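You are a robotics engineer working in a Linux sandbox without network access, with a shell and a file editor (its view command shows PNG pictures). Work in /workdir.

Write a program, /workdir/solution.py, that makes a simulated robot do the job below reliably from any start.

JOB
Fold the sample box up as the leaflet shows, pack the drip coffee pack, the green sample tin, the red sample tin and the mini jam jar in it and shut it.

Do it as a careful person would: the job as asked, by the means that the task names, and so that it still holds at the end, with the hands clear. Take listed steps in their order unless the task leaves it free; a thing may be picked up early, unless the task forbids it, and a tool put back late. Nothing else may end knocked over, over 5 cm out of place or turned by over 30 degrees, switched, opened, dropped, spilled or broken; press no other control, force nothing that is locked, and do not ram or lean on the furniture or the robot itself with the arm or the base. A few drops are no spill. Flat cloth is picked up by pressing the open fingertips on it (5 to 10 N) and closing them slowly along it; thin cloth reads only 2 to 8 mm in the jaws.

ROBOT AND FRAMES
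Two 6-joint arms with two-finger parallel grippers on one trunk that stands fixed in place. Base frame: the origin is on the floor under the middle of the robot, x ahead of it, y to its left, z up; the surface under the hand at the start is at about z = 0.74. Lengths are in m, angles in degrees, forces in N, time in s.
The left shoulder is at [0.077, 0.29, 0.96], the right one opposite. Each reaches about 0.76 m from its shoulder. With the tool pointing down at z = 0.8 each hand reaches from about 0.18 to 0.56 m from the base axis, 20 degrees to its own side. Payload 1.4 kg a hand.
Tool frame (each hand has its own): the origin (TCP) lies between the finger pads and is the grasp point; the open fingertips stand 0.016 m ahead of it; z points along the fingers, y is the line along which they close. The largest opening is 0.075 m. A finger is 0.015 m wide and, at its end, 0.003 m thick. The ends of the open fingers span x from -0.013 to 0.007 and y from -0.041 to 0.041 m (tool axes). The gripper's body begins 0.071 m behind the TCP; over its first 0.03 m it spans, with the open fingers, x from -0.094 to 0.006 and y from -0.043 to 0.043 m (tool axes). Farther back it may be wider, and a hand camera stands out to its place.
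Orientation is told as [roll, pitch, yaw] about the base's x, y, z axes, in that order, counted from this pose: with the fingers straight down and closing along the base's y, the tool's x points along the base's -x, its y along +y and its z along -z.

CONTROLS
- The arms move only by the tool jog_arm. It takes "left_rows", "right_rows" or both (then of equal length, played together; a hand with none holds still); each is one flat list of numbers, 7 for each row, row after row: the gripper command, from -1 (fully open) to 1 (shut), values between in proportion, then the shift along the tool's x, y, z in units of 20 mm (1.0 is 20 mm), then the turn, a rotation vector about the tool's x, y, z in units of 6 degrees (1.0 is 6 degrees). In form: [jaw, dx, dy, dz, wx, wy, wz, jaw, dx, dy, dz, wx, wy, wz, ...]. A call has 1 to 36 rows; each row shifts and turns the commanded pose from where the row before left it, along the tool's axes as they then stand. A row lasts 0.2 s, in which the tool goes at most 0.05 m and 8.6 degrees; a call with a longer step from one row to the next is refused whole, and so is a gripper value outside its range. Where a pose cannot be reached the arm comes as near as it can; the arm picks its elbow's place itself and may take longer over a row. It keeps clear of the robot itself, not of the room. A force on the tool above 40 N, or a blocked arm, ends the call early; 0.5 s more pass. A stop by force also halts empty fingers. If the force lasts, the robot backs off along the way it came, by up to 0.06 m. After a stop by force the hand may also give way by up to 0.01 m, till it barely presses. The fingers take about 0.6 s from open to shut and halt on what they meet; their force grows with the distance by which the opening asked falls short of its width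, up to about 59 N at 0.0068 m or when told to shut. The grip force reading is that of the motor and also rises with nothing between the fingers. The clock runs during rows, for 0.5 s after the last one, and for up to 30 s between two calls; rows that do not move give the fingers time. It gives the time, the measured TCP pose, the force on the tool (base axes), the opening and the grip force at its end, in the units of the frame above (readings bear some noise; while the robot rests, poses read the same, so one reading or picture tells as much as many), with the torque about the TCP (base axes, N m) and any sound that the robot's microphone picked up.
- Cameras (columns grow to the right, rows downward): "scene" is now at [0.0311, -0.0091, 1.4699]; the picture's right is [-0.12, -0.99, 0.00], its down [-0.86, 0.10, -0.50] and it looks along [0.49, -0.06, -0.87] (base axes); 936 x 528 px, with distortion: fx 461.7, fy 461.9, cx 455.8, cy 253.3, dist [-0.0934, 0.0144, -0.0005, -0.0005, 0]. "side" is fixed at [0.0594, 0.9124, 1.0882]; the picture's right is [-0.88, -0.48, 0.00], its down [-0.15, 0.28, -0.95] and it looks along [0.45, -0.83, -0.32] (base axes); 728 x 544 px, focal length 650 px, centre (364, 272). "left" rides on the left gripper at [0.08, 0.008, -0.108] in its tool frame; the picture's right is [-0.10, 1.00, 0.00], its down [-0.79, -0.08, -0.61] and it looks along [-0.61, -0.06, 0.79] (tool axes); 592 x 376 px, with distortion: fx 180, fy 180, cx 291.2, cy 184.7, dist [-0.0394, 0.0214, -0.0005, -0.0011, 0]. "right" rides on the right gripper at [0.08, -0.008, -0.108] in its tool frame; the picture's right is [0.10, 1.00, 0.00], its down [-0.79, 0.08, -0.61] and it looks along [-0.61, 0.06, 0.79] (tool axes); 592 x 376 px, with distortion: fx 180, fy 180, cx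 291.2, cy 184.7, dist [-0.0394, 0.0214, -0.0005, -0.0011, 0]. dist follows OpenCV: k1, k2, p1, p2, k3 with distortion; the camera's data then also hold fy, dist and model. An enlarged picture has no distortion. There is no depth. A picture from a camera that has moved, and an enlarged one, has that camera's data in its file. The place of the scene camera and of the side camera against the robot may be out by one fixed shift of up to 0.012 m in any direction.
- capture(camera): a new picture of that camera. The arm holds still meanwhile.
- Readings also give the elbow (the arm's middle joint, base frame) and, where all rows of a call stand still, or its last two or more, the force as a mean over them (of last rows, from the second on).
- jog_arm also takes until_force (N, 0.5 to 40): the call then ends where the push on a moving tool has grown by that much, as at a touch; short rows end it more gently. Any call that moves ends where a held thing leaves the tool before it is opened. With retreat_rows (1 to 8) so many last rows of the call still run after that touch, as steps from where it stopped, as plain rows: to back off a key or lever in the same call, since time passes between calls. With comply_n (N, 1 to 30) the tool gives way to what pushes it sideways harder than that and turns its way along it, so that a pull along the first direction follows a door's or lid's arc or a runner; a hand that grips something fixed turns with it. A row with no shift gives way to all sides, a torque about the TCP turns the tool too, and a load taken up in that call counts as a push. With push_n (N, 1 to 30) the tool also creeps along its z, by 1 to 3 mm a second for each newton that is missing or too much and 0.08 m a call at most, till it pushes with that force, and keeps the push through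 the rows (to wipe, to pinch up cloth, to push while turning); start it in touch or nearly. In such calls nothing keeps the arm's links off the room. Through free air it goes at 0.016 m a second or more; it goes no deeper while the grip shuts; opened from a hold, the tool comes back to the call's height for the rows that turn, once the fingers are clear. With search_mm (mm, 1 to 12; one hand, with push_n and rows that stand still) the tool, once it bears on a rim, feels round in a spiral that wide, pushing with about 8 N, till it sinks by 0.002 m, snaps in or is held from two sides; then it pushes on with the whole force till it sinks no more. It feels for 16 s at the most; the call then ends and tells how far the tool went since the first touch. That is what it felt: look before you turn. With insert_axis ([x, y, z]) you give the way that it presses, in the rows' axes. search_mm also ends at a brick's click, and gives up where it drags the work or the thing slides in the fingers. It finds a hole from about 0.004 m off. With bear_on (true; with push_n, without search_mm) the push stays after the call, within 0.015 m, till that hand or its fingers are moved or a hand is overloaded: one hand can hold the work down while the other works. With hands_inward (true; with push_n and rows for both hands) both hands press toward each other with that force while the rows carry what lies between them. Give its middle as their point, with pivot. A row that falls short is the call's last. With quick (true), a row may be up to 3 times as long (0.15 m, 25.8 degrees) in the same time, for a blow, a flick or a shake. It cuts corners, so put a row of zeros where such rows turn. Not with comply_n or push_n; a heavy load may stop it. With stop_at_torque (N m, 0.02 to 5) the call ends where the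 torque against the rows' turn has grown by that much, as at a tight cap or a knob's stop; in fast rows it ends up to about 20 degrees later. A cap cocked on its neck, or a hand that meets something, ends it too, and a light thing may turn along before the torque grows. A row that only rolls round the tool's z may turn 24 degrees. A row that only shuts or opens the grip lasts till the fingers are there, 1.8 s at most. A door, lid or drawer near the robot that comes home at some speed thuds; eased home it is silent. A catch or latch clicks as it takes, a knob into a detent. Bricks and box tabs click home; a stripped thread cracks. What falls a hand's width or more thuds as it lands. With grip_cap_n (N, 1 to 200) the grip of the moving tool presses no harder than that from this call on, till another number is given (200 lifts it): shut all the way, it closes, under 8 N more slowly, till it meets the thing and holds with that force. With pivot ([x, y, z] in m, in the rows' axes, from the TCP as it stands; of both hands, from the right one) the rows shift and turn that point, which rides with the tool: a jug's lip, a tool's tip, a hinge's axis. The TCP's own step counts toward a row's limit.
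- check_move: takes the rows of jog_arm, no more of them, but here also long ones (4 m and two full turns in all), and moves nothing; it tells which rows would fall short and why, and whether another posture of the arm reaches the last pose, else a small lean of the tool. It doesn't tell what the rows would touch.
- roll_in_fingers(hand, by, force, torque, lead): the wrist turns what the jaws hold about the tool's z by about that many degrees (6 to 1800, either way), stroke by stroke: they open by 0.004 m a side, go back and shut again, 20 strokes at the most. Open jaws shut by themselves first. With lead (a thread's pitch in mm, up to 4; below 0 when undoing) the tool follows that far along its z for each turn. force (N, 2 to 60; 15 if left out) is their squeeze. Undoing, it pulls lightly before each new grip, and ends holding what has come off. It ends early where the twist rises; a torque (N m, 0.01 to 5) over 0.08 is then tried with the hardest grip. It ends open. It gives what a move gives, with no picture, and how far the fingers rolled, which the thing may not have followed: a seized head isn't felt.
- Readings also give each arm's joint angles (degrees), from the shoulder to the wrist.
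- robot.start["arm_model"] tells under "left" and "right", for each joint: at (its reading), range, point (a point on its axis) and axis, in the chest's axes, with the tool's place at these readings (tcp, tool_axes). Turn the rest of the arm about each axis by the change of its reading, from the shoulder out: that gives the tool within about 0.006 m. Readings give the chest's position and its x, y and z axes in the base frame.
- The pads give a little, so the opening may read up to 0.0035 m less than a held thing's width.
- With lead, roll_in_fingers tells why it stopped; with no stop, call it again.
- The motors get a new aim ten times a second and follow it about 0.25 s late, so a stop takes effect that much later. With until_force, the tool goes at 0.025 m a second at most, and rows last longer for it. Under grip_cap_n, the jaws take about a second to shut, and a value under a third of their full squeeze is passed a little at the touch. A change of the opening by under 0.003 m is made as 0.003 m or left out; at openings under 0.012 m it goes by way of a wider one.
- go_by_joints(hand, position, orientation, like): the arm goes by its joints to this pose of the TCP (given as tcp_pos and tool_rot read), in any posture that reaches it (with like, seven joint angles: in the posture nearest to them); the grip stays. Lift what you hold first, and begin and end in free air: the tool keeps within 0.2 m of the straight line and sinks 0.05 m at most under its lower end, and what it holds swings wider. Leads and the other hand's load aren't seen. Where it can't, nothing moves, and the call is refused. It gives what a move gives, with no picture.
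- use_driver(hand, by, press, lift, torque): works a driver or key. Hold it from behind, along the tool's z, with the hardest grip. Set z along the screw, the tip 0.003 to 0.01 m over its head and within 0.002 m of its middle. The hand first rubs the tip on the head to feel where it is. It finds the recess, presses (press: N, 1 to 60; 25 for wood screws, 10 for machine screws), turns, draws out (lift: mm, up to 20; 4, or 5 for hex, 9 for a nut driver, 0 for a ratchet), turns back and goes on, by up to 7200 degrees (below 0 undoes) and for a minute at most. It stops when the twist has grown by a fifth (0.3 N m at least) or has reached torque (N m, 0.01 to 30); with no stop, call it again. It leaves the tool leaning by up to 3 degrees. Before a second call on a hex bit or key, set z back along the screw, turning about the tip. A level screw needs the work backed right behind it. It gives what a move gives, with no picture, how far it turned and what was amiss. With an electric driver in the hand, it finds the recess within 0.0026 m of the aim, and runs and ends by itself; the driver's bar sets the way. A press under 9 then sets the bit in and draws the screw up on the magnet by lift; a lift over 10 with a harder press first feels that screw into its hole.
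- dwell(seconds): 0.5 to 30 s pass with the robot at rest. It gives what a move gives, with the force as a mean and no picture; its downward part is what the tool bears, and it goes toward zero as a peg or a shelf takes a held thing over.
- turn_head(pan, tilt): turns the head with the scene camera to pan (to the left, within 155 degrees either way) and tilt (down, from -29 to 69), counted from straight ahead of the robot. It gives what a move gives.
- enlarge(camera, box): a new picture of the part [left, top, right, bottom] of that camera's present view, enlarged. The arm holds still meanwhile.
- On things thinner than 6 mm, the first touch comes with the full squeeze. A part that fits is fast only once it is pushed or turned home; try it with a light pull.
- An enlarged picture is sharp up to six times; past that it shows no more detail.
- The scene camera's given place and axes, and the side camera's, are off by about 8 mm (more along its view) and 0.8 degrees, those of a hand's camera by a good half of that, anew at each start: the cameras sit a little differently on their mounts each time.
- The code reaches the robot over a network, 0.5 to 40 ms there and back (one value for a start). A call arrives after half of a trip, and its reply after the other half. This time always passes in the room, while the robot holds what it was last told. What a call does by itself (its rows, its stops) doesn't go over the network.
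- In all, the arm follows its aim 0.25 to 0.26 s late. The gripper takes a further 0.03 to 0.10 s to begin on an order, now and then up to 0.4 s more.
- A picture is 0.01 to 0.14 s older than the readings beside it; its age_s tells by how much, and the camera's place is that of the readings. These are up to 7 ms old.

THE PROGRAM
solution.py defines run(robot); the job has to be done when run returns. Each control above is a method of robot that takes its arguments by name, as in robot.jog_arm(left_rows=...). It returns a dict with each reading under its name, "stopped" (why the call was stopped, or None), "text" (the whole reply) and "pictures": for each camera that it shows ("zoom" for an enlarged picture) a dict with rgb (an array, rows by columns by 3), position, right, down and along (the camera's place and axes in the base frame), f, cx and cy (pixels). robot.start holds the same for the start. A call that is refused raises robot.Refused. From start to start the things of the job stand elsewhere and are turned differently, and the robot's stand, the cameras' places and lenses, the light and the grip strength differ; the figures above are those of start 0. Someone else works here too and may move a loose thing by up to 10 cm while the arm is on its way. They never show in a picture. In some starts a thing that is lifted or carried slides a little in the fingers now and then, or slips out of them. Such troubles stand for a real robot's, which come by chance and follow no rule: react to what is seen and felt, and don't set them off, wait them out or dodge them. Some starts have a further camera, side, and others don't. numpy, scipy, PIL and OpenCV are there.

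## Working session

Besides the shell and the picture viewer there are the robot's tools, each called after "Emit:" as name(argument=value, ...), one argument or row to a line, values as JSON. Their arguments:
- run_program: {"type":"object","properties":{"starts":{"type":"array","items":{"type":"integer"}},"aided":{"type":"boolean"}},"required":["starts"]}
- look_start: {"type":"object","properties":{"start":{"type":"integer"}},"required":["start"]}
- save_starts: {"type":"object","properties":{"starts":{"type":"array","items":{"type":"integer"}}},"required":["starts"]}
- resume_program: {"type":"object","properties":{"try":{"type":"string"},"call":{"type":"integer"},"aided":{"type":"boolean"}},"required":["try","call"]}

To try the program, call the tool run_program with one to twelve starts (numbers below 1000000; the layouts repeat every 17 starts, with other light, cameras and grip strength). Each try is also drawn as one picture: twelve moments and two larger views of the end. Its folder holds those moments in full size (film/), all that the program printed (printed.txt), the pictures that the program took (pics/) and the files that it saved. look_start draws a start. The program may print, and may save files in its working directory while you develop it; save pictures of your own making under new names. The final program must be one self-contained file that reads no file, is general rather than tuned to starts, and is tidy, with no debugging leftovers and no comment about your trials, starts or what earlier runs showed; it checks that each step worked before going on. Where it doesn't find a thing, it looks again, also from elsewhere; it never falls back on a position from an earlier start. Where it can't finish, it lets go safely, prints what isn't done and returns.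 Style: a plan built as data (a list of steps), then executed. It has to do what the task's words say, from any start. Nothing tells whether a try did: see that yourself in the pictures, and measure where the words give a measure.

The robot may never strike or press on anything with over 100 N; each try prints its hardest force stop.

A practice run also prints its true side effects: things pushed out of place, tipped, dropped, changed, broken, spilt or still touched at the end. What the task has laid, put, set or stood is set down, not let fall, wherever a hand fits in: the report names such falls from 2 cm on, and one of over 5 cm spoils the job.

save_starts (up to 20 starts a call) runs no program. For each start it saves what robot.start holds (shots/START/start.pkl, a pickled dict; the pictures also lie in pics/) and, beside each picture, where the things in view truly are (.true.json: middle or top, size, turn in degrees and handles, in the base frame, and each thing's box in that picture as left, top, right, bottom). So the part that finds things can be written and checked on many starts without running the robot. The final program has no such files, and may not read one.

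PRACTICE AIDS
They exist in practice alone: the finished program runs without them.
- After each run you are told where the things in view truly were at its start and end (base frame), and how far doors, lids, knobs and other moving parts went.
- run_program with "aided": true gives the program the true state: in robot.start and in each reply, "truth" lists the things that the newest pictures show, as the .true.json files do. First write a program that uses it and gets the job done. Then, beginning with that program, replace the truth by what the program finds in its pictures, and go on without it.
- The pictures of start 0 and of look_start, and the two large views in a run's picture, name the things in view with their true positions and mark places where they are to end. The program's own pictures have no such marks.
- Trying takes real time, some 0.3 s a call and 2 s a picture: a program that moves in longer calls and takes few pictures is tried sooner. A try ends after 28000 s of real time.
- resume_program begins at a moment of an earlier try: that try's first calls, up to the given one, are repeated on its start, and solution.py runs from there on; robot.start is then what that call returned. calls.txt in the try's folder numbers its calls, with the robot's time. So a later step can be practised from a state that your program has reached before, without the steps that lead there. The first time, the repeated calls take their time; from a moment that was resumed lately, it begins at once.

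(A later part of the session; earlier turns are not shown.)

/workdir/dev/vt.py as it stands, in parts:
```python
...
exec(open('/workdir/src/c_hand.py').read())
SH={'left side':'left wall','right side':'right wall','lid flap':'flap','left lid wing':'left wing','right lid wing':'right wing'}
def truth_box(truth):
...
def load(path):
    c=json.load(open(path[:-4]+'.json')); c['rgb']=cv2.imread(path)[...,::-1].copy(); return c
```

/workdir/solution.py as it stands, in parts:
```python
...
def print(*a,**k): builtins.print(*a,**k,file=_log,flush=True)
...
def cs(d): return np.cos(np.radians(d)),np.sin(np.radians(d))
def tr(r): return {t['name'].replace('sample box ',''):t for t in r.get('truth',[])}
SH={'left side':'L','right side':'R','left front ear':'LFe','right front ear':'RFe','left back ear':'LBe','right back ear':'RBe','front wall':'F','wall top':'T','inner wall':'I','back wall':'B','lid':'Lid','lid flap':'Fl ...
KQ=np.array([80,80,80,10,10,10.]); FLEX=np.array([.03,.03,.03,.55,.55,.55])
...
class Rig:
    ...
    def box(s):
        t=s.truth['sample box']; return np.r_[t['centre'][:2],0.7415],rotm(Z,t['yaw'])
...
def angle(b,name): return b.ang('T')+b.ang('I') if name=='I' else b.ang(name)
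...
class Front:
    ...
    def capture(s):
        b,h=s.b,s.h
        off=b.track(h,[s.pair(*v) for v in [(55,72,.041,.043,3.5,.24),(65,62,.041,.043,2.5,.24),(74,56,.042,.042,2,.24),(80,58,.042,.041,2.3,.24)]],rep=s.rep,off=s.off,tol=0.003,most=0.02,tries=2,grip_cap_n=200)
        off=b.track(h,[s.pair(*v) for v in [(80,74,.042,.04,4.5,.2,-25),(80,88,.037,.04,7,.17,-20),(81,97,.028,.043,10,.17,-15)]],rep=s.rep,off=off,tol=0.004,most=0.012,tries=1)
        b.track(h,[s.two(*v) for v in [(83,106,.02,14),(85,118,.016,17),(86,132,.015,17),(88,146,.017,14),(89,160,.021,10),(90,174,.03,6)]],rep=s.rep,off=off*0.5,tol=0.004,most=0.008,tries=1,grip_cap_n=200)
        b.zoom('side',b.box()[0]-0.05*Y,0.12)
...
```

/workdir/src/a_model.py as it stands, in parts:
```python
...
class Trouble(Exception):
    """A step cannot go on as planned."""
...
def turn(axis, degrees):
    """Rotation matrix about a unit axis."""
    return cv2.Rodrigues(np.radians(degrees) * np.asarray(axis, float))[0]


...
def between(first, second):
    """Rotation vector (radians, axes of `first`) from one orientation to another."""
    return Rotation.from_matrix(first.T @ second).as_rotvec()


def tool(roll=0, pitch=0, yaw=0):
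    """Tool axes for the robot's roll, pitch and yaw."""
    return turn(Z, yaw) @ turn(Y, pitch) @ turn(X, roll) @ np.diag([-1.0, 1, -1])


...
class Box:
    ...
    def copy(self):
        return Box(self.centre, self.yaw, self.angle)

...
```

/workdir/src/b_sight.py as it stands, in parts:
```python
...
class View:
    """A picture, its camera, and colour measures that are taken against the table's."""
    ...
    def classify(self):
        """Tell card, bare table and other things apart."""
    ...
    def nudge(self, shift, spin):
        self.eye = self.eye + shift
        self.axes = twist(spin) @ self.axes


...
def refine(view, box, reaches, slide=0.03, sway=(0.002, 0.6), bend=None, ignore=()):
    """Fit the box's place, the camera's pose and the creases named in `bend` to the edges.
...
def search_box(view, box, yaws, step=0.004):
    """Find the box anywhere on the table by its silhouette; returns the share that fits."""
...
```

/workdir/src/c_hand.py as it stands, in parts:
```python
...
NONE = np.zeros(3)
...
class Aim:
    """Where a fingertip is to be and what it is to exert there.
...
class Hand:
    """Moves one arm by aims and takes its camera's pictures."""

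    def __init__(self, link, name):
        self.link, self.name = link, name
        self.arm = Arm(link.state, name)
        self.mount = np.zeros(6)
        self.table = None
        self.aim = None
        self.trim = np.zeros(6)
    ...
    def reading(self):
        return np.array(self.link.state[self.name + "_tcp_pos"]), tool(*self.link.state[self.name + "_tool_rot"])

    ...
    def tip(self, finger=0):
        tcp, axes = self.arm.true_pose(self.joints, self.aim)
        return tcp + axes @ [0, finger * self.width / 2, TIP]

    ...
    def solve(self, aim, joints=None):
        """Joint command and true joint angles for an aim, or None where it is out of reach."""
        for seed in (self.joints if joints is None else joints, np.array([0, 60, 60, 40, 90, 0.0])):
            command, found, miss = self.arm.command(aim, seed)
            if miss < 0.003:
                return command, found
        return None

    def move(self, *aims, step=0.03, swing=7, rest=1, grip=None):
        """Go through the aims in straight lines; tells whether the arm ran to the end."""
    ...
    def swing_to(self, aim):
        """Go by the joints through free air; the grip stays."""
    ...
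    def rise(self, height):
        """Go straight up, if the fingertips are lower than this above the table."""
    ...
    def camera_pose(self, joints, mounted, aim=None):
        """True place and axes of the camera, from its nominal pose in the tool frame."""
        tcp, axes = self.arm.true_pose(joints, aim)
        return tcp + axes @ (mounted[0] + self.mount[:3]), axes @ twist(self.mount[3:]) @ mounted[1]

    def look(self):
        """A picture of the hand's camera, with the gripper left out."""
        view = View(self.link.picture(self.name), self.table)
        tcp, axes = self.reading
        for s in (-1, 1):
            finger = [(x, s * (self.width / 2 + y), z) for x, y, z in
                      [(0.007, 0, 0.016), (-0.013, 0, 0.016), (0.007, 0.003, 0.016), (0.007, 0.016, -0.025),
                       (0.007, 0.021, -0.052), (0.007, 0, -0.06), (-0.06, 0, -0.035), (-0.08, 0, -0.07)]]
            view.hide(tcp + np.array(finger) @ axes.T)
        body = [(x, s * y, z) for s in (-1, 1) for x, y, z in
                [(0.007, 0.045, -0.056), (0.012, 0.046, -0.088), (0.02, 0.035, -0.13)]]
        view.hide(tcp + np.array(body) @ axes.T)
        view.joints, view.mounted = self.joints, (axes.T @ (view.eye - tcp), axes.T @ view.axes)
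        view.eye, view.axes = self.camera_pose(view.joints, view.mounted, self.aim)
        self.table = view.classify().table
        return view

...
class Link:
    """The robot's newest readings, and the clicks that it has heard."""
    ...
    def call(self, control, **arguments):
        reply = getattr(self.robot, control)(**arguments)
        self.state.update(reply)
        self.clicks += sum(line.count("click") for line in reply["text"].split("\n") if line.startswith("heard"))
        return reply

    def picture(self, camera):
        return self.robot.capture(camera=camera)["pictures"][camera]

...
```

View /workdir/m.png

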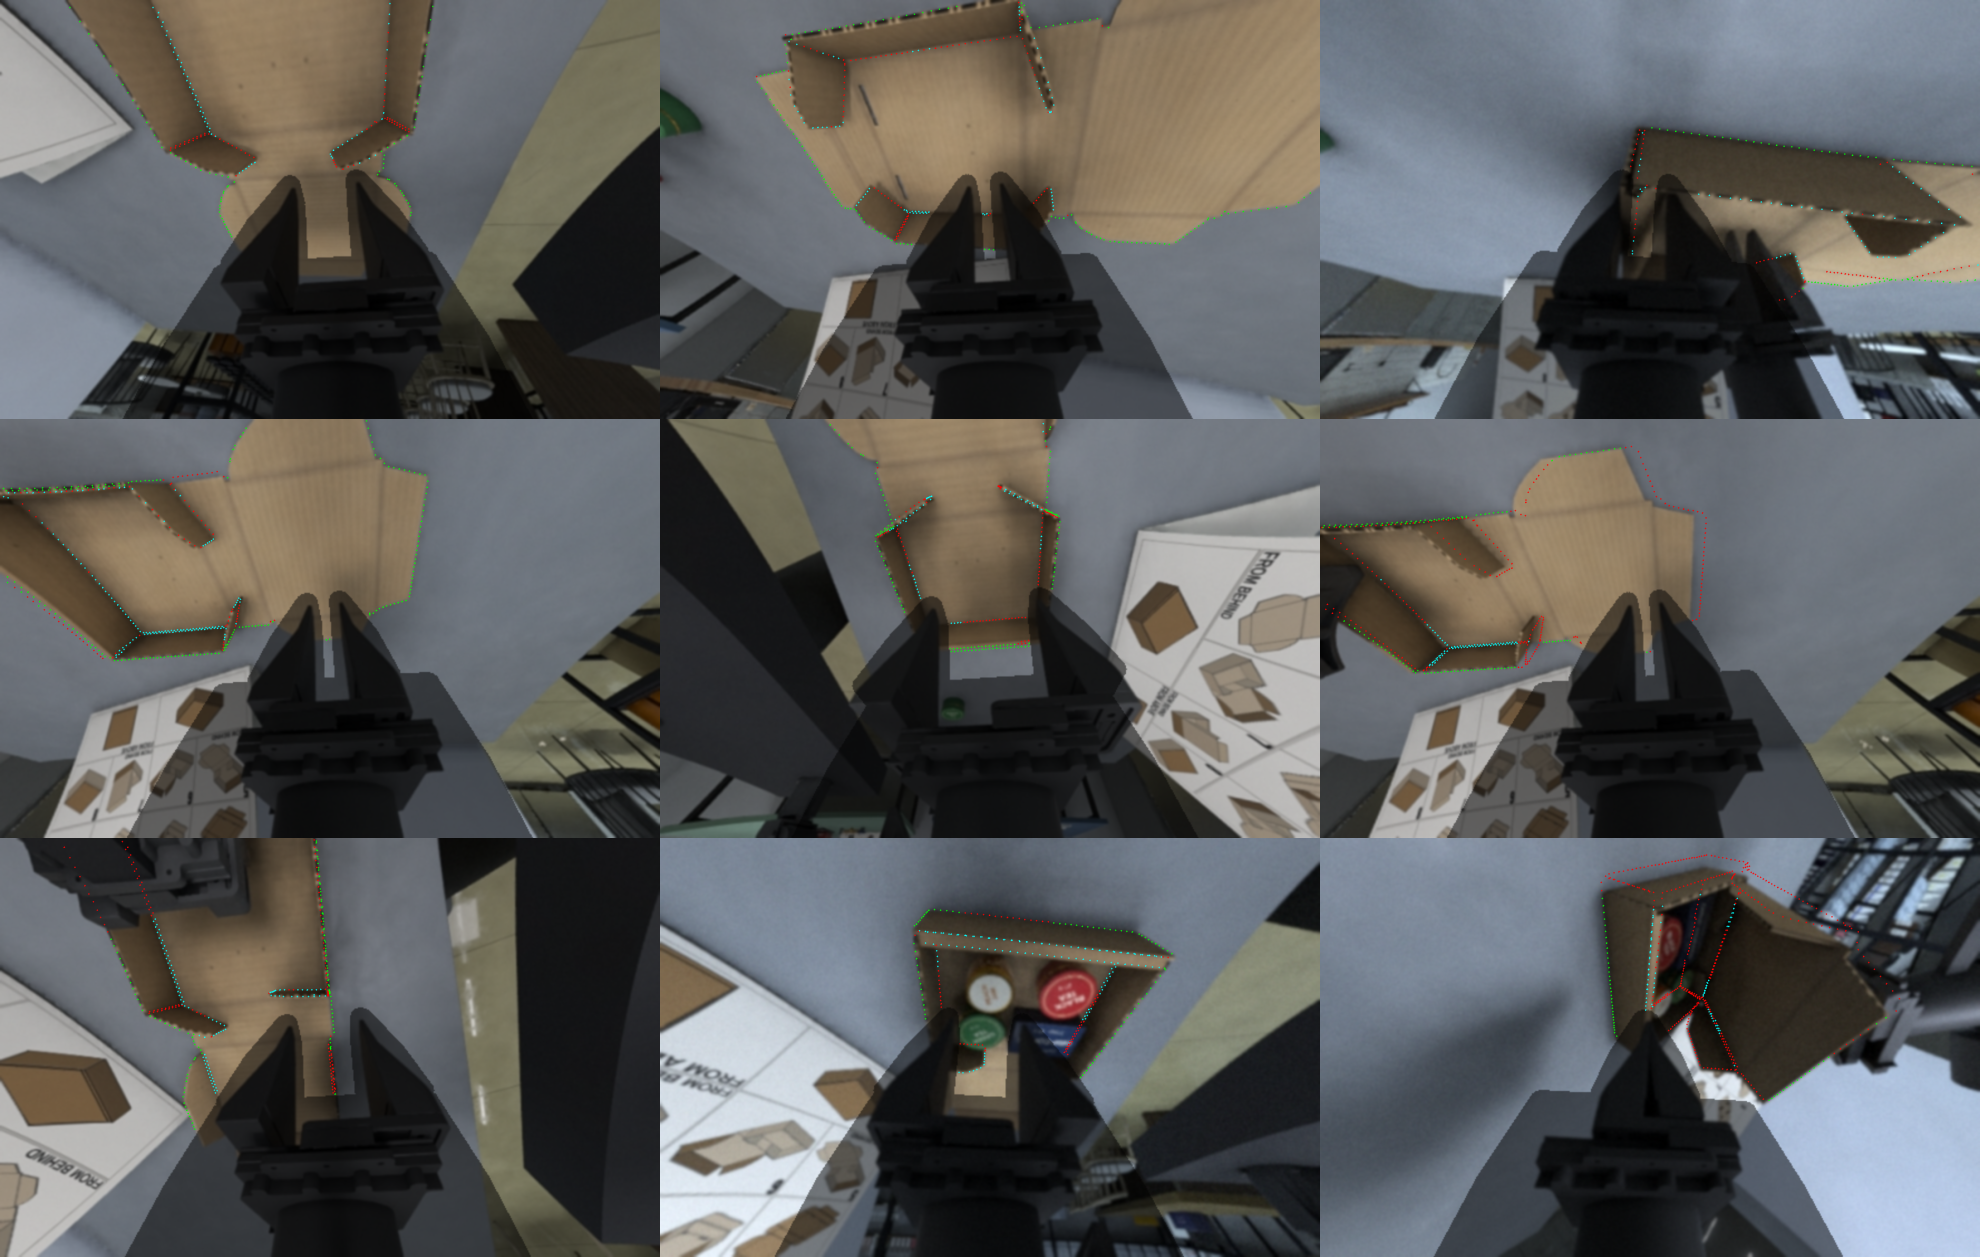

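```bash
cd /workdir; sed -i 's/\[(0.007, 0.045, -0.056), (0.012, 0.046, -0.088), (0.02, 0.035, -0.13)\]/[(0.007, 0.042, -0.056), (0.01, 0.04, -0.082), (0.01, 0.03, -0.125)]/' src/c_hand.py
cat > src/d_job.py <<'E'

# ------------------------------------------------------------------ looking at the work

class Job:
    """The robot, and what is known about the things before it."""

    def __init__(self, robot):
        self.link = Link(robot)
        self.left, self.right = self.hands = [Hand(self.link, name) for name in HANDS]
        self.box = Box((0.4, 0.15), 0)
        self.head_error = (np.zeros(3), np.zeros(3))
        self.table = None

    def park(self, hand, wide=False):
        """Take a hand out of the other's way or, if `wide`, out of the scene camera's too."""
        side = 1 if hand is self.left else -1
        place = (0.25, 0.46 * side, 0.96) if wide else (0.27, 0.15 + 0.33 * side, 0.92)
        if np.linalg.norm(hand.tip() - place) > 0.04:
            hand.rise(0.12)
            hand.swing_to(Aim(np.array(place), tool(), hand.width))

    def overview(self):
        """A picture of the scene camera, whose own error is taken out."""
        view = View(self.link.picture("scene"), self.table)
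        view.nudge(*self.head_error)
        self.table = view.classify().table
        return view


def find_blank(job):
    """Find the flat blank; its place in the scene picture fixes the common frame."""
    for hand in job.hands:
        job.park(hand, wide=True)
    for pan, tilt in ((12, 62), (30, 58), (-5, 58)):
        job.link.call("turn_head", pan=pan, tilt=tilt)
        view = job.overview()
        eye, axes = view.eye, view.axes
        search_box(view, job.box, range(-180, 180, 4))
        share, count = refine(view, job.box, (6, 4, 2, 2), sway=(0.008, 0.8))
        if share > 0.7 and count > 120:
            job.head_error = (view.eye - eye, axes @ between(axes, view.axes))
            return
    raise Trouble("the flat box is not to be seen")


def calibrate(job, side):
    """Calibrate one arm by pictures of the flat blank from several postures."""
    hand = getattr(job, side)
    y = job.box.centre[1]
    if hand is job.left:
        y = np.clip(y, 0.08, 0.25)
        poses = [(0.40, y + 0.05, tool(0, -10, 0)), (0.39, y + 0.12, tool(30, -15, 0)),
                 (0.39, y - 0.04, tool(-35, -15, 0)), (0.37, y + 0.12, tool(0, -10, 80)),
                 (0.36, y, turn(Y, 25) @ tool(0, -10, -90)), (0.44, y + 0.08, turn(Y, -30) @ tool(0, 0, -90)),
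                 (0.38, y + 0.15, tool(0, -5, -60))]
    else:
        y = np.clip(y - 0.13, -0.1, 0.08)
        poses = [(0.39, y, tool(0, -20, 15)), (0.38, y, turn(X, 45) @ tool(0, -28, 0)),
                 (0.37, y - 0.05, turn(X, -15) @ tool(0, -22, 0)), (0.36, y + 0.04, tool(0, -35, 90)),
                 (0.34, y, turn(Y, -20) @ tool(0, -25, 90)), (0.36, y - 0.03, tool(10, -10, -45)),
                 (0.40, y, tool(20, -25, 45))]
    seen, good = [], []
    for x, y, axes in poses:
        aim = Aim(np.array([x, y, TABLE + 0.115]), axes, 0.04)
        if not hand.solve(aim):
            continue
        hand.swing_to(aim)
        hand.move(aim)
        seen.append(hand.look())
        good = [view for view in seen if place_camera(hand, view, job.box, len(good))]
        if good:
            errors = hand.calibrate(good)
    job.park(hand, wide=True)
    if len(good) < 4 or np.median(errors) > 0.003:
        raise Trouble(f"the {side} arm could not be calibrated")


def place_camera(hand, view, box, known):
    """Fit a view's camera to the blank, from the pose that `known` earlier views foretell."""
    doubt = 4.0 if known < 2 else 1.5
    tries = []
    for spin in np.radians(doubt) * np.vstack([NONE, np.eye(3), -np.eye(3)]):
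        view.eye, view.axes = hand.camera_pose(view.joints, view.mounted)
        view.nudge(NONE, spin)
        share, count = refine(view, box.copy(), (24, 16, 10, 6, 3, 2, 2), slide=1e-5, sway=(0.004 * doubt, doubt))
        tries.append((count, share, view.eye, view.axes))
    count, share, view.eye, view.axes = max(tries, key=lambda t: t[0])
    return share > 0.7 and count > 50

E
cat > src/z_plan.py <<'E'

# --------------------------------------------------------------------------- the plan

PLAN = [
    ("find the flat box", find_blank),
    ("calibrate the left arm", partial(calibrate, side="left")),
    ("calibrate the right arm", partial(calibrate, side="right")),
]
E
cat > dev/tail.py <<'E'


# ============ dev harness ============
import pickle, glob, time, traceback, os, copy
np.set_printoptions(precision=1, suppress=True, linewidth=220)
_log = open('log.txt', 'w'); _views = []; _truth = {}; _J = [None]; _t0 = time.time()
SH = {'left side': 'left wall', 'right side': 'right wall', 'lid flap': 'flap', 'left lid wing': 'left wing', 'right lid wing': 'right wing'}
AB = {'left wall': 'L', 'right wall': 'R', 'left front ear': 'LFe', 'right front ear': 'RFe', 'left back ear': 'LBe', 'right back ear': 'RBe', 'front wall': 'F', 'wall top': 'T', 'inner wall': 'I', 'back wall': 'B', 'lid': 'Lid', 'flap': 'Fl', 'left wing': 'LW', 'right wing': 'RW'}
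def log(*a): print(f"{_J[0].link.state['time_s']:.0f}" if _J[0] else '', *a, file=_log, flush=True)
def _note(r):
    for t in r.get('truth', []):
        n = t['name'].replace('sample box ', ''); n = SH.get(n, n)
        if n == 'sample tin':
            old = [k for k in _truth if k.startswith('tin')]
            n = min(old, key=lambda k: np.linalg.norm(np.subtract(_truth[k]['centre'], t['centre']))) if old else 'tin0'
            if old and len(old) < 2 and np.linalg.norm(np.subtract(_truth[n]['centre'], t['centre'])) > 0.04: n = 'tin1'
        _truth[n] = t
def true_box():
    if 'sample box' not in _truth: return None
    t = _truth['sample box']; b = Box(t['centre'], t['yaw'])
    for k in NAMES[1:]: b.angle[k] = _truth.get(k, {}).get('now', 0.)
    return b
def st(*names):
    b = true_box()
    if b is None: return ''
    return f"[{b.centre[0]:.3f} {b.centre[1]:.3f} y{b.yaw:.0f} t{_truth['sample box']['tilt']} " + ' '.join(f'{v}={b.angle[k]:.0f}' for k, v in AB.items() if v in names or k in names or (not names and abs(b.angle[k]) > 1.5)) + ']'
_calls = [0]
def _call(self, control, _f=Link.call, **kw):
    try: r = _f(self, control, **kw)
    except self.robot.Refused as e: log('   !! refused', control, str(e)[:140]); raise
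    _note(r); _calls[0] += 1
    odd = [str(v) for k, v in r.items() if ('reach' in k or k == 'stopped') and v] + [l for l in r['text'].split('\n') if l.startswith('heard')]
    if odd: log('   !!', ' '.join(odd).replace('; the commanded pose is now the measured one', '')[:110])
    return r
Link.call = _call
def _picture(self, camera):
    r = self.robot.capture(camera=camera); _note(r); p = r['pictures'][camera]; _calls[0] += 1; J = _J[0]
    rec = dict(camera=camera, pic={**p, 'rgb': cv2.imencode('.jpg', np.asarray(p['rgb'], np.uint8), [1, 97, cv2.IMWRITE_JPEG_SAMPLING_FACTOR, cv2.IMWRITE_JPEG_SAMPLING_FACTOR_444])[1]}, truth=dict(_truth), fresh=[t['name'] for t in r.get('truth', [])], job=_snap(J), step=_step[0])
    with open('views.pkl', 'ab') as f: pickle.dump(rec, f)
    return p
Link.picture = _picture
def _plain(o):
    if isinstance(o, (list, tuple)): return type(o)(_plain(v) for v in o)
    if isinstance(o, dict): return {k: _plain(v) for k, v in o.items()}
    if type(o).__name__ in ('Hand', 'Arm', 'Box', 'Aim'): return {'__class__': type(o).__name__, **{k: _plain(v) for k, v in vars(o).items() if k != 'link'}}
    return copy.deepcopy(o)
def _live(o, link):
    if isinstance(o, (list, tuple)): return type(o)(_live(v, link) for v in o)
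    if isinstance(o, dict) and '__class__' in o:
        x = object.__new__(globals()[o['__class__']]); vars(x).update({k: _live(v, link) for k, v in o.items() if k != '__class__'})
        if o['__class__'] == 'Hand': x.link = link
        return x
    if isinstance(o, dict): return {k: _live(v, link) for k, v in o.items()}
    return o
def _snap(J):
    d = _plain({k: v for k, v in vars(J).items() if k not in ('link', 'hands')})
    return d, {k: v for k, v in J.link.state.items() if k not in ('pictures', 'truth')}
def _restore(snap, robot):
    J = object.__new__(Job); J.link = Link(robot); J.link.state = {**snap[1], **robot.start}
    vars(J).update(_live(snap[0], J.link)); J.hands = [J.left, J.right]; return J
_step = [0]
def dev_run(robot, stop=99, extra=None):
    first = 0
    if robot.start['time_s'] > 0:
        best = None
        for f in sorted(glob.glob('/workdir/runs/*/steps.pkl'))[::-1][:40]:
            for s in pickle.load(open(f, 'rb')):
                d = abs(s['job'][1]['time_s'] - robot.start['time_s'])
                if d < 2.5 and all(np.allclose(s['job'][1][h + '_tcp_pos'], robot.start[h + '_tcp_pos'], atol=4e-3) for h in HANDS) and (best is None or d < best[0] - 1e-6): best = d, f, s
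        s = best[2]; J = _J[0] = _restore(s['job'], robot); _truth.update(s['truth']); _calls[0] = s['call']
        first = [p[0] for p in PLAN].index(s['name']) if s['name'] in [p[0] for p in PLAN] else s['step']; log('resumed', best[1], s['name'], round(best[0], 2))
    else: J = _J[0] = Job(robot)
    _note(robot.start); steps = []
    for i in range(first, len(PLAN) + 1):
        name = PLAN[i][0] if i < len(PLAN) else 'end'; _step[0] = name
        steps.append(dict(step=i, name=name, job=_snap(J), truth=dict(_truth), call=_calls[0])); pickle.dump(steps, open('steps.pkl', 'wb'))
        log(f'== {i} {name} (call {_calls[0]}, real {time.time() - _t0:.0f})', st())
        if i == len(PLAN) or i >= stop: break
        try: PLAN[i][1](J)
        except Exception as e:
            log('FAILED', repr(e), [(f.name, f.lineno) for f in traceback.extract_tb(e.__traceback__)][1:]); return
    if extra: extra(J)
def _cal(self, views, _f=Hand.calibrate):
    e = _f(self, views)
    if len(views) > 4: log('cal', self.name, len(views), self.arm.offsets, self.arm.shift * 1000, self.mount[:3] * 1000, np.degrees(self.mount[3:]), e * 1000)
    return e
Hand.calibrate = _cal
E
cat > dev/build.sh <<'E'
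cd /workdir; cat src/*.py dev/tail.py /tmp/body.py > solution.py; python3 -m py_compile solution.py
E
cat > /tmp/body.py <<'E'
def run(robot): dev_run(robot)
E
sh dev/build.sh; (for i in $(seq 1 60); do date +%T; ps -eo pcpu,args --sort=-pcpu | head -4 | cut -c1-100; sleep 10; done > /tmp/mon.txt 2>&1 &)
```

```text
(no output)
```

Emit:
run_program(
  starts=[1,2,9,14],
  aided=true,
)

```text
start 1: the program ran to its end; ended at 52 s after 49 calls; force stops 0; side effects: none; picture: runs/088_start1/film.png
truly, at the start (base frame, m): sample box middle [0.365, 0.077, 0.741], turned 9.0 degrees; drip coffee pack middle [0.269, -0.268, 0.754], turned -153.0 degrees; sample box inside top [0.365, 0.079, 0.743], turned 9.0 degrees; sample tin middle [0.543, -0.178, 0.754], turned -13.0 degrees; sample tin middle [0.379, -0.226, 0.754], turned 1.0 degrees; mini jam jar middle [0.284, -0.163, 0.757], turned 156.0 degrees; sample box left side middle [0.255, 0.06, 0.741], turned to 0.0 degrees (shut 90.0, open 0.0); sample box inner wall middle [0.389, -0.082, 0.741], turned to 0.0 degrees (shut 90.0, open 0.0); sample box left front ear middle [0.271, -0.044, 0.741], turned to -0.0 degrees (shut 90.0, open 0.0); sample box left back ear middle [0.239, 0.163, 0.741], turned to 0.0 degrees (shut 90.0, open 0.0); sample box wall top middle [0.385, -0.054, 0.741], turned to -0.0 degrees (shut 90.0, open 0.0); sample box front wall middle [0.381, -0.026, 0.741], turned to -0.0 degrees (shut 90.0, open 0.0); sample box back wall middle [0.349, 0.18, 0.741], turned to -0.0 degrees (shut 90.0, open 0.0); sample box left lid wing middle [0.234, 0.266, 0.741], turned to 0.0 degrees (shut 90.0, open 0.0); sample box right side middle [0.475, 0.094, 0.741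], turned to 0.0 degrees (shut 90.0, open 0.0); sample box lid middle [0.334, 0.278, 0.741], turned to 0.0 degrees (shut 90.0, open 0.0)
truly, at the end (base frame, m): sample box middle [0.365, 0.077, 0.741], turned 9.0 degrees; drip coffee pack middle [0.269, -0.268, 0.754], turned -153.0 degrees; sample box inside top [0.365, 0.079, 0.743], turned 9.0 degrees; sample tin middle [0.543, -0.178, 0.754], turned -13.0 degrees; sample tin middle [0.379, -0.226, 0.754], turned 1.0 degrees; mini jam jar middle [0.284, -0.163, 0.757], turned 156.0 degrees; sample box lid flap middle [0.32, 0.371, 0.741], turned to 0.0 degrees (shut 90.0, open 0.0); sample box left lid wing middle [0.234, 0.266, 0.741], turned to 0.0 degrees (shut 90.0, open 0.0); sample box lid middle [0.334, 0.278, 0.741], turned to 0.0 degrees (shut 90.0, open 0.0); sample box right lid wing middle [0.434, 0.297, 0.741], turned to 0.0 degrees (shut 90.0, open 0.0); sample box back wall middle [0.349, 0.18, 0.741], turned to -0.0 degrees (shut 90.0, open 0.0); sample box left back ear middle [0.239, 0.163, 0.741], turned to 0.0 degrees (shut 90.0, open 0.0); sample box right back ear middle [0.459, 0.197, 0.741], turned to 0.0 degrees (shut 90.0, open 0.0)
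truly, parts that move: sample box left side turns from 90 (shut) to 0 (open) degrees: 0 at the start, 0 to 0 on the way, 0 at the end; sample box inner wall turns from 90 (shut) to 0 (open) degrees: 0 at the start, 0 to 0 on the way, 0 at the end; sample box left front ear turns from 90 (shut) to 0 (open) degrees: -0 at the start, -0 to -0 on the way, -0 at the end; sample box left back ear turns from 90 (shut) to 0 (open) degrees: 0 at the start, 0 to 0 on the way, 0 at the end; sample box wall top turns from 90 (shut) to 0 (open) degrees: -0 at the start, -0 to -0 on the way, -0 at the end; sample box front wall turns from 90 (shut) to 0 (open) degrees: -0 at the start, -0 to -0 on the way, -0 at the end; sample box back wall turns from 90 (shut) to 0 (open) degrees: -0 at the start, -0 to -0 on the way, -0 at the end; sample box left lid wing turns from 90 (shut) to 0 (open) degrees: 0 at the start, 0 to 0 on the way, 0 at the end

start 2: the program ran to its end; ended at 56 s after 51 calls; force stops 0; side effects: none; picture: runs/088_start2/film.png
truly, at the start (base frame, m): sample box middle [0.479, 0.123, 0.741], turned -27.0 degrees; drip coffee pack middle [0.489, -0.297, 0.754], turned 61.0 degrees; sample box inside top [0.48, 0.124, 0.743], turned -27.0 degrees; sample tin middle [0.624, -0.115, 0.754], turned -159.0 degrees; sample tin middle [0.361, -0.121, 0.754], turned 11.0 degrees; mini jam jar middle [0.397, -0.198, 0.757], turned 133.0 degrees; sample box left front ear middle [0.332, 0.081, 0.741], turned to -0.0 degrees (shut 90.0, open 0.0); sample box inner wall middle [0.405, -0.02, 0.741], turned to -0.0 degrees (shut 90.0, open 0.0); sample box wall top middle [0.418, 0.005, 0.741], turned to -0.0 degrees (shut 90.0, open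 0.0); sample box front wall middle [0.431, 0.03, 0.741], turned to -0.0 degrees (shut 90.0, open 0.0); sample box left side middle [0.38, 0.174, 0.741], turned to 0.0 degrees (shut 90.0, open 0.0); sample box right front ear middle [0.53, -0.022, 0.741], turned to -0.0 degrees (shut 90.0, open 0.0); sample box left back ear middle [0.428, 0.266, 0.741], turned to 0.0 degrees (shut 90.0, open 0.0); sample box right side middle [0.579, 0.071, 0.741], turned to 0.0 degrees (shut 90.0, open 0.0); sample box back wall middle [0.527, 0.215, 0.741], turned to -0.0 degrees (shut 90.0, open 0.0)
truly, at the end (base frame, m): sample box middle [0.479, 0.123, 0.741], turned -27.0 degrees; drip coffee pack middle [0.489, -0.297, 0.754], turned 61.0 degrees; sample box inside top [0.48, 0.124, 0.743], turned -27.0 degrees; sample tin middle [0.624, -0.115, 0.754], turned -159.0 degrees; sample tin middle [0.361, -0.121, 0.754], turned 11.0 degrees; mini jam jar middle [0.397, -0.198, 0.757], turned 133.0 degrees; sample box left lid wing middle [0.485, 0.352, 0.741], turned to 0.0 degrees (shut 90.0, open 0.0); sample box left back ear middle [0.428, 0.266, 0.741], turned to 0.0 degrees (shut 90.0, open 0.0); sample box left side middle [0.38, 0.174, 0.741], turned to 0.0 degrees (shut 90.0, open 0.0); sample box lid middle [0.573, 0.303, 0.741], turned to 0.0 degrees (shut 90.0, open 0.0); sample box back wall middle [0.527, 0.215, 0.741], turned to -0.0 degrees (shut 90.0, open 0.0); sample box lid flap middle [0.616, 0.387, 0.741], turned to 0.0 degrees (shut 90.0, open 0.0)
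truly, parts that move: sample box left front ear turns from 90 (shut) to 0 (open) degrees: -0 at the start, -0 to -0 on the way, -0 at the end; sample box inner wall turns from 90 (shut) to 0 (open) degrees: -0 at the start, -0 to -0 on the way, -0 at the end; sample box wall top turns from 90 (shut) to 0 (open) degrees: -0 at the start, -0 to -0 on the way, -0 at the end; sample box front wall turns from 90 (shut) to 0 (open) degrees: -0 at the start, -0 to -0 on the way, -0 at the end; sample box left side turns from 90 (shut) to 0 (open) degrees: 0 at the start, 0 to 0 on the way, 0 at the end; sample box right front ear turns from 90 (shut) to 0 (open) degrees: -0 at the start, -0 to -0 on the way, -0 at the end; sample box left back ear turns from 90 (shut) to 0 (open) degrees: 0 at the start, 0 to 0 on the way, 0 at the end; sample box right side turns from 90 (shut) to 0 (open) degrees: 0 at the start, 0 to 0 on the way, 0 at the end

start 9: the program ran to its end; ended at 52 s after 49 calls; force stops 0; side effects: none; picture: runs/088_start9/film.png
truly, at the start (base frame, m): sample box middle [0.491, 0.194, 0.741], turned 43.0 degrees; drip coffee pack middle [0.311, -0.097, 0.754], turned 128.0 degrees; sample box inside top [0.49, 0.195, 0.743], turned 43.0 degrees; sample tin middle [0.364, 0.023, 0.754], turned -44.0 degrees; sample tin middle [0.572, -0.14, 0.754], turned 83.0 degrees; mini jam jar middle [0.447, -0.096, 0.757], turned 97.0 degrees; sample box left back ear middle [0.339, 0.193, 0.741], turned to 0.0 degrees (shut 90.0, open 0.0); sample box left side middle [0.41, 0.118, 0.741], turned to -0.0 degrees (shut 90.0, open 0.0); sample box left front ear middle [0.482, 0.041, 0.741], turned to -0.0 degrees (shut 90.0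, open 0.0); sample box left lid wing middle [0.276, 0.275, 0.741], turned to 0.0 degrees (shut 90.0, open 0.0); sample box back wall middle [0.42, 0.27, 0.741], turned to -0.0 degrees (shut 90.0, open 0.0); sample box lid middle [0.352, 0.342, 0.741], turned to 0.0 degrees (shut 90.0, open 0.0); sample box front wall middle [0.562, 0.118, 0.741], turned to -0.0 degrees (shut 90.0, open 0.0); sample box wall top middle [0.582, 0.097, 0.741], turned to -0.0 degrees (shut 90.0, open 0.0); sample box lid flap middle [0.287, 0.411, 0.741], turned to 0.0 degrees (shut 90.0, open 0.0); sample box right back ear middle [0.501, 0.346, 0.741], turned to 0.0 degrees (shut 90.0, open 0.0)
truly, at the end (base frame, m): sample box middle [0.491, 0.194, 0.741], turned 43.0 degrees; drip coffee pack middle [0.311, -0.097, 0.754], turned 128.0 degrees; sample box inside top [0.49, 0.195, 0.743], turned 43.0 degrees; sample tin middle [0.364, 0.023, 0.754], turned -44.0 degrees; sample tin middle [0.572, -0.14, 0.754], turned 83.0 degrees; mini jam jar middle [0.447, -0.096, 0.757], turned 97.0 degrees; sample box lid flap middle [0.287, 0.411, 0.741], turned to 0.0 degrees (shut 90.0, open 0.0); sample box lid middle [0.352, 0.342, 0.741], turned to 0.0 degrees (shut 90.0, open 0.0); sample box right lid wing middle [0.424, 0.414, 0.741], turned to 0.0 degrees (shut 90.0, open 0.0); sample box left lid wing middle [0.276, 0.275, 0.741], turned to 0.0 degrees (shut 90.0, open 0.0); sample box back wall middle [0.42, 0.27, 0.741], turned to -0.0 degrees (shut 90.0, open 0.0); sample box right back ear middle [0.501, 0.346, 0.741], turned to 0.0 degrees (shut 90.0, open 0.0); sample box left back ear middle [0.339, 0.193, 0.741], turned to 0.0 degrees (shut 90.0, open 0.0); sample box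 right side middle [0.572, 0.27, 0.741], turned to 0.0 degrees (shut 90.0, open 0.0); sample box left side middle [0.41, 0.118, 0.741], turned to -0.0 degrees (shut 90.0, open 0.0)
truly, parts that move: sample box left back ear turns from 90 (shut) to 0 (open) degrees: 0 at the start, 0 to 0 on the way, 0 at the end; sample box left side turns from 90 (shut) to 0 (open) degrees: -0 at the start, -0 to -0 on the way, -0 at the end; sample box left front ear turns from 90 (shut) to 0 (open) degrees: -0 at the start, -0 to -0 on the way, -0 at the end; sample box left lid wing turns from 90 (shut) to 0 (open) degrees: 0 at the start, 0 to 0 on the way, 0 at the end; sample box back wall turns from 90 (shut) to 0 (open) degrees: -0 at the start, -0 to -0 on the way, -0 at the end; sample box lid turns from 90 (shut) to 0 (open) degrees: 0 at the start, 0 to 0 on the way, 0 at the end; sample box front wall turns from 90 (shut) to 0 (open) degrees: -0 at the start, -0 to -0 on the way, -0 at the end; sample box wall top turns from 90 (shut) to 0 (open) degrees: -0 at the start, -0 to -0 on the way, -0 at the end

start 14: the program ran to its end; ended at 53 s after 49 calls; force stops 0; side effects: none; picture: runs/088_start14/film.png
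truly, at the start (base frame, m): sample box middle [0.337, 0.298, 0.741], turned 21.0 degrees; drip coffee pack middle [0.379, -0.083, 0.754], turned 174.0 degrees; sample box inside top [0.337, 0.3, 0.743], turned 21.0 degrees; sample tin middle [0.479, -0.147, 0.754], turned 91.0 degrees; sample tin middle [0.542, 0.089, 0.754], turned -5.0 degrees; mini jam jar middle [0.287, 0.006, 0.757], turned -12.0 degrees; sample box left front ear middle [0.27, 0.161, 0.741], turned to -0.0 degrees (shut 90.0, open 0.0); sample box left side middle [0.233, 0.259, 0.741], turned to 0.0 degrees (shut 90.0, open 0.0); sample box front wall middle [0.374, 0.2, 0.741], turned to -0.0 degrees (shut 90.0, open 0.0); sample box wall top middle [0.384, 0.174, 0.741], turned to -0.0 degrees (shut 90.0, open 0.0); sample box inner wall middle [0.394, 0.148, 0.741], turned to -0.0 degrees (shut 90.0, open 0.0); sample box left back ear middle [0.196, 0.356, 0.741], turned to 0.0 degrees (shut 90.0, open 0.0); sample box back wall middle [0.301, 0.396, 0.741], turned to -0.0 degrees (shut 90.0, open 0.0); sample box right front ear middle [0.479, 0.239, 0.741], turned to -0.0 degrees (shut 90.0, open 0.0); sample box right side middle [0.442, 0.337, 0.741], turned to 0.0 degrees (shut 90.0, open 0.0); sample box right back ear middle [0.405, 0.434, 0.741], turned to 0.0 degrees (shut 90.0, open 0.0)
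truly, at the end (base frame, m): sample box middle [0.337, 0.298, 0.741], turned 21.0 degrees; drip coffee pack middle [0.379, -0.083, 0.754], turned 174.0 degrees; sample box inside top [0.337, 0.3, 0.743], turned 21.0 degrees; sample tin middle [0.479, -0.147, 0.754], turned 91.0 degrees; sample tin middle [0.542, 0.089, 0.754], turned -5.0 degrees; mini jam jar middle [0.287, 0.006, 0.757], turned -12.0 degrees; sample box lid middle [0.266, 0.488, 0.741], turned to 0.0 degrees (shut 90.0, open 0.0); sample box left lid wing middle [0.17, 0.456, 0.741], turned to 0.0 degrees (shut 90.0, open 0.0); sample box back wall middle [0.301, 0.396, 0.741], turned to -0.0 degrees (shut 90.0, open 0.0); sample box lid flap middle [0.233, 0.577, 0.741], turned to 0.0 degrees (shut 90.0, open 0.0); sample box right lid wing middle [0.359, 0.527, 0.741], turned to 0.0 degrees (shut 90.0, open 0.0); sample box left back ear middle [0.196, 0.356, 0.741], turned to 0.0 degrees (shut 90.0, open 0.0); sample box right back ear middle [0.405, 0.434, 0.741], turned to 0.0 degrees (shut 90.0, open 0.0); sample box left side middle [0.233, 0.259, 0.741], turned to 0.0 degrees (shut 90.0, open 0.0); sample box right side middle [0.442, 0.337, 0.741], turned to 0.0 degrees (shut 90.0, open 0.0); sample box front wall middle [0.374, 0.2, 0.741], turned to -0.0 degrees (shut 90.0, open 0.0)
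truly, parts that move: sample box left front ear turns from 90 (shut) to 0 (open) degrees: -0 at the start, -0 to -0 on the way, -0 at the end; sample box left side turns from 90 (shut) to 0 (open) degrees: 0 at the start, 0 to 0 on the way, 0 at the end; sample box front wall turns from 90 (shut) to 0 (open) degrees: -0 at the start, -0 to -0 on the way, -0 at the end; sample box wall top turns from 90 (shut) to 0 (open) degrees: -0 at the start, -0 to -0 on the way, -0 at the end; sample box inner wall turns from 90 (shut) to 0 (open) degrees: -0 at the start, -0 to -0 on the way, -0 at the end; sample box left back ear turns from 90 (shut) to 0 (open) degrees: 0 at the start, 0 to 0 on the way, 0 at the end; sample box back wall turns from 90 (shut) to 0 (open) degrees: -0 at the start, -0 to -0 on the way, -0 at the end; sample box right front ear turns from 90 (shut) to 0 (open) degrees: -0 at the start, -0 to -0 on the way, -0 at the end
```

```bash
cd /workdir; for d in $(ls -d runs/* | tail -4); do echo $d; cut -c1-200 $d/log.txt; done; sed -n 11,25p /tmp/mon.txt
```

```text
runs/088_start1
0 == 0 find the flat box (call 0, real 0) [0.365 0.077 y9 t0 ]
4 == 1 calibrate the left arm (call 4, real 4) [0.365 0.077 y9 t0 ]
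18 cal left 5 [ 0.7 -0.7  0.4 -0.7  0.6  2.1] [ 1.8 -9.6 -0.9] [ 1.5 -4.5  3.2] [-0.1  0.1  0. ] [2.2 0.9 0.7 0.8 0.8]
21 cal left 6 [ 0.7 -0.7  0.6 -0.9  0.6  2.1] [ 1.4 -9.6 -0.2] [ 1.1 -4.7  3. ] [-0.2  0.1  0. ] [1.5 1.3 1.4 0.5 0.8 0.9]
24 cal left 7 [ 0.7 -0.7  0.9 -1.1  0.5  2. ] [ 2.3 -9.8  0.5] [ 1.1 -5.3  2.7] [-0.2  0.   0. ] [1.9 0.9 1.  0.6 1.1 1.2 1.2]
27 == 2 calibrate the right arm (call 26, real 30) [0.365 0.077 y9 t0 ]
41 cal right 5 [-1.2 -1.2  1.7  0.1 -0.9  1. ] [ 3.  -6.4  0.5] [ 2.8 -1.  -3.7] [0.  0.5 0.1] [0.9 0.4 0.7 0.9 0.7]
44 cal right 6 [-0.9 -0.9  1.4  0.  -0.8  1.3] [ 2.4 -8.8  0.8] [ 3.1 -1.5 -3.3] [0.  0.6 0.1] [1.5 0.5 1.  0.7 0.7 1. ]
48 cal right 7 [-1.  -0.9  1.2  0.2 -0.9  1.3] [ 2.2 -9.   0.5] [ 3.2 -1.2 -3.5] [0.1 0.6 0.1] [1.3 0.4 1.5 0.7 0.7 0.8 0.8]
52 == 3 end (call 49, real 57) [0.365 0.077 y9 t0 ]
runs/088_start14
0 == 0 find the flat box (call 0, real 0) [0.337 0.298 y21 t0 ]
4 == 1 calibrate the left arm (call 4, real 4) [0.337 0.298 y21 t0 ]
18 cal left 5 [ 0.6 -1.6  1.  -1.3  2.9  0.3] [  6.1 -14.6  -1.6] [0.6 0.7 0.5] [-0.2  0.4 -0. ] [0.5 0.5 0.4 1.4 0.6]
21 cal left 6 [ 0.7 -1.4  1.4 -1.9  2.8  0.3] [  6.  -14.5   0.8] [0.2 1.1 0.2] [-0.2  0.5 -0. ] [0.4 1.1 0.6 1.3 1.  1.9]
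25 cal left 7 [ 0.5 -1.5  1.3 -1.6  2.9  0.2] [  5.8 -15.9  -0.4] [-0.1  1.3  0.4] [-0.1  0.4 -0. ] [0.4 1.2 0.4 0.6 1.9 2.  1.4]
27 == 2 calibrate the right arm (call 26, real 29) [0.337 0.298 y21 t0 ]
42 cal right 5 [ 0.6 -0.9  0.8 -1.1  2.4  2.7] [ 6.2 -8.9 -0.7] [0.5 2.6 6.8] [-0.4  0.2  0. ] [1.6 0.5 2.  0.8 1.4]
45 cal right 6 [ 0.5 -1.3  1.  -0.9  2.3  2.7] [ 6.5 -8.5 -2.3] [-0.   2.7  7.3] [-0.3  0.2  0. ] [2.6 0.6 0.9 1.  1.3 0.9]
49 cal right 7 [ 0.6 -1.2  1.2 -1.2  2.3  2.8] [ 7.  -9.   0.4] [0.1 2.8 7.6] [-0.3  0.2  0. ] [2.2 1.1 1.1 1.2 1.7 0.9 0.7]
53 == 3 end (call 49, real 58) [0.337 0.298 y21 t0 ]
runs/088_start2
0 == 0 find the flat box (call 0, real 0) [0.479 0.123 y-27 t0 ]
4 == 1 calibrate the left arm (call 4, real 4) [0.479 0.123 y-27 t0 ]
15    !! refused go_by_joints it found no way there; nothing moved
21    !! row 23 (row 23: joint 4 at its end (1 is at the shoulder); short by 0.004 m and 6.0 degrees)
21    !! row 1 (row 1: joint 4 at its end (1 is at the shoulder); short by 0.004 m and 3.0 degrees)
22    !! row 1 (row 1: joint 4 at its end (1 is at the shoulder); short by 0.004 m and 3.0 degrees)
22 cal left 5 [ 0.9 -1.3 -0.  -7.6 -0.6  4. ] [-26.1   5.4   0.3] [1.1 2.2 5. ] [-0.3  0.2 -0.1] [1.  1.2 0.4 1.8 0.6]
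26 cal left 6 [ 0.9 -1.8  0.9 -8.1 -0.5  4.1] [-24.5   4.3   0.3] [-0.2  1.9  3.9] [-0.2  0.2 -0.1] [1.1 1.4 0.4 1.8 1.5 1. ]
29 cal left 7 [ 0.9 -2.2  1.6 -8.3 -0.5  4.1] [-22.9   3.5   0.3] [-0.8  1.7  4. ] [-0.2  0.2 -0.1] [1.  1.3 0.3 1.4 1.9 0.4 2. ]
31 == 2 calibrate the right arm (call 27, real 33) [0.479 0.123 y-27 t0 ]
45 cal right 5 [-0.9 -0.5 -0.1 -0.4 -0.4 -1.3] [-3.3 -1.5  0.5] [-0.9 -1.7  5. ] [0.3 0.1 0. ] [1.6 0.3 0.8 0.4 0.7]
49 cal right 6 [-0.9 -0.4 -0.1 -0.5 -0.3 -1.4] [-3.6 -1.   0.9] [-0.6 -2.   5.1] [0.3 0.  0. ] [1.3 0.6 1.1 0.7 0.7 1.4]
52 cal right 7 [-0.9 -0.7  0.2 -0.6 -0.3 -1.4] [-2.7 -0.3  0.7] [-0.6 -1.9  5.2] [0.3 0.  0. ] [1.3 0.8 1.1 0.6 0.9 1.5 0.7]
56 == 3 end (call 50, real 61) [0.479 0.123 y-27 t0 ]
runs/088_start9
0 == 0 find the flat box (call 0, real 0) [0.491 0.194 y43 t0 ]
4 == 1 calibrate the left arm (call 4, real 4) [0.491 0.194 y43 t0 ]
18 cal left 5 [-0.  -1.1  0.9  0.4 -0.4 -1.5] [ 6.8 -1.1 -0.9] [1.3 0.3 3.5] [-0.2  0.1  0. ] [0.5 0.8 0.1 0.2 0.2]
21 cal left 6 [ 0.1 -0.6  0.1  0.9 -0.5 -1.4] [ 5.7  0.1 -0.8] [2.4 0.7 4.2] [-0.3 -0.1  0. ] [0.9 0.7 0.1 0.3 0.4 0.3]
25 cal left 7 [ 0.1 -0.9  0.6  0.7 -0.6 -1.4] [ 7.1 -0.5 -0.4] [2.1 0.9 4.3] [-0.2 -0.1  0. ] [0.6 0.8 0.2 0.2 0.4 0.7 0.5]
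27 == 2 calibrate the right arm (call 26, real 30) [0.491 0.194 y43 t0 ]
41 cal right 5 [ 0.2 -1.   1.3  2.7  0.8  1.2] [12.9  0.2  1.1] [-2.  -1.5  3.4] [-0.3 -0.1  0.1] [1.3 0.3 1.  1.  0.7]
45 cal right 6 [ 0.1 -0.8  1.   2.8  0.7  1.1] [13.5  0.1  1.1] [-1.3 -0.9  2.3] [-0.3 -0.1  0.1] [1.2 0.6 2.3 1.  0.7 1.1]
48 cal right 7 [ 0.1 -1.   1.3  2.7  0.6  1.1] [13.5  0.7  0.9] [-1.  -0.9  3. ] [-0.3 -0.2  0.1] [1.3 0.4 2.5 0.6 0.5 1.6 0.3]
52 == 3 end (call 49, real 56) [0.491 0.194 y43 t0 ]
02:58:06
%CPU COMMAND
 0.2 /process_api --firecracker-init --addr 0.0.0.0:2024 --max-ws-buffer-size 32768 --block-local-co
 0.1 [kdamond.0]
02:58:16
%CPU COMMAND
 0.2 /process_api --firecracker-init --addr 0.0.0.0:2024 --max-ws-buffer-size 32768 --block-local-co
 0.1 [kdamond.0]
02:58:26
%CPU COMMAND
 0.2 /process_api --firecracker-init --addr 0.0.0.0:2024 --max-ws-buffer-size 32768 --block-local-co
 0.1 [kdamond.0]
```

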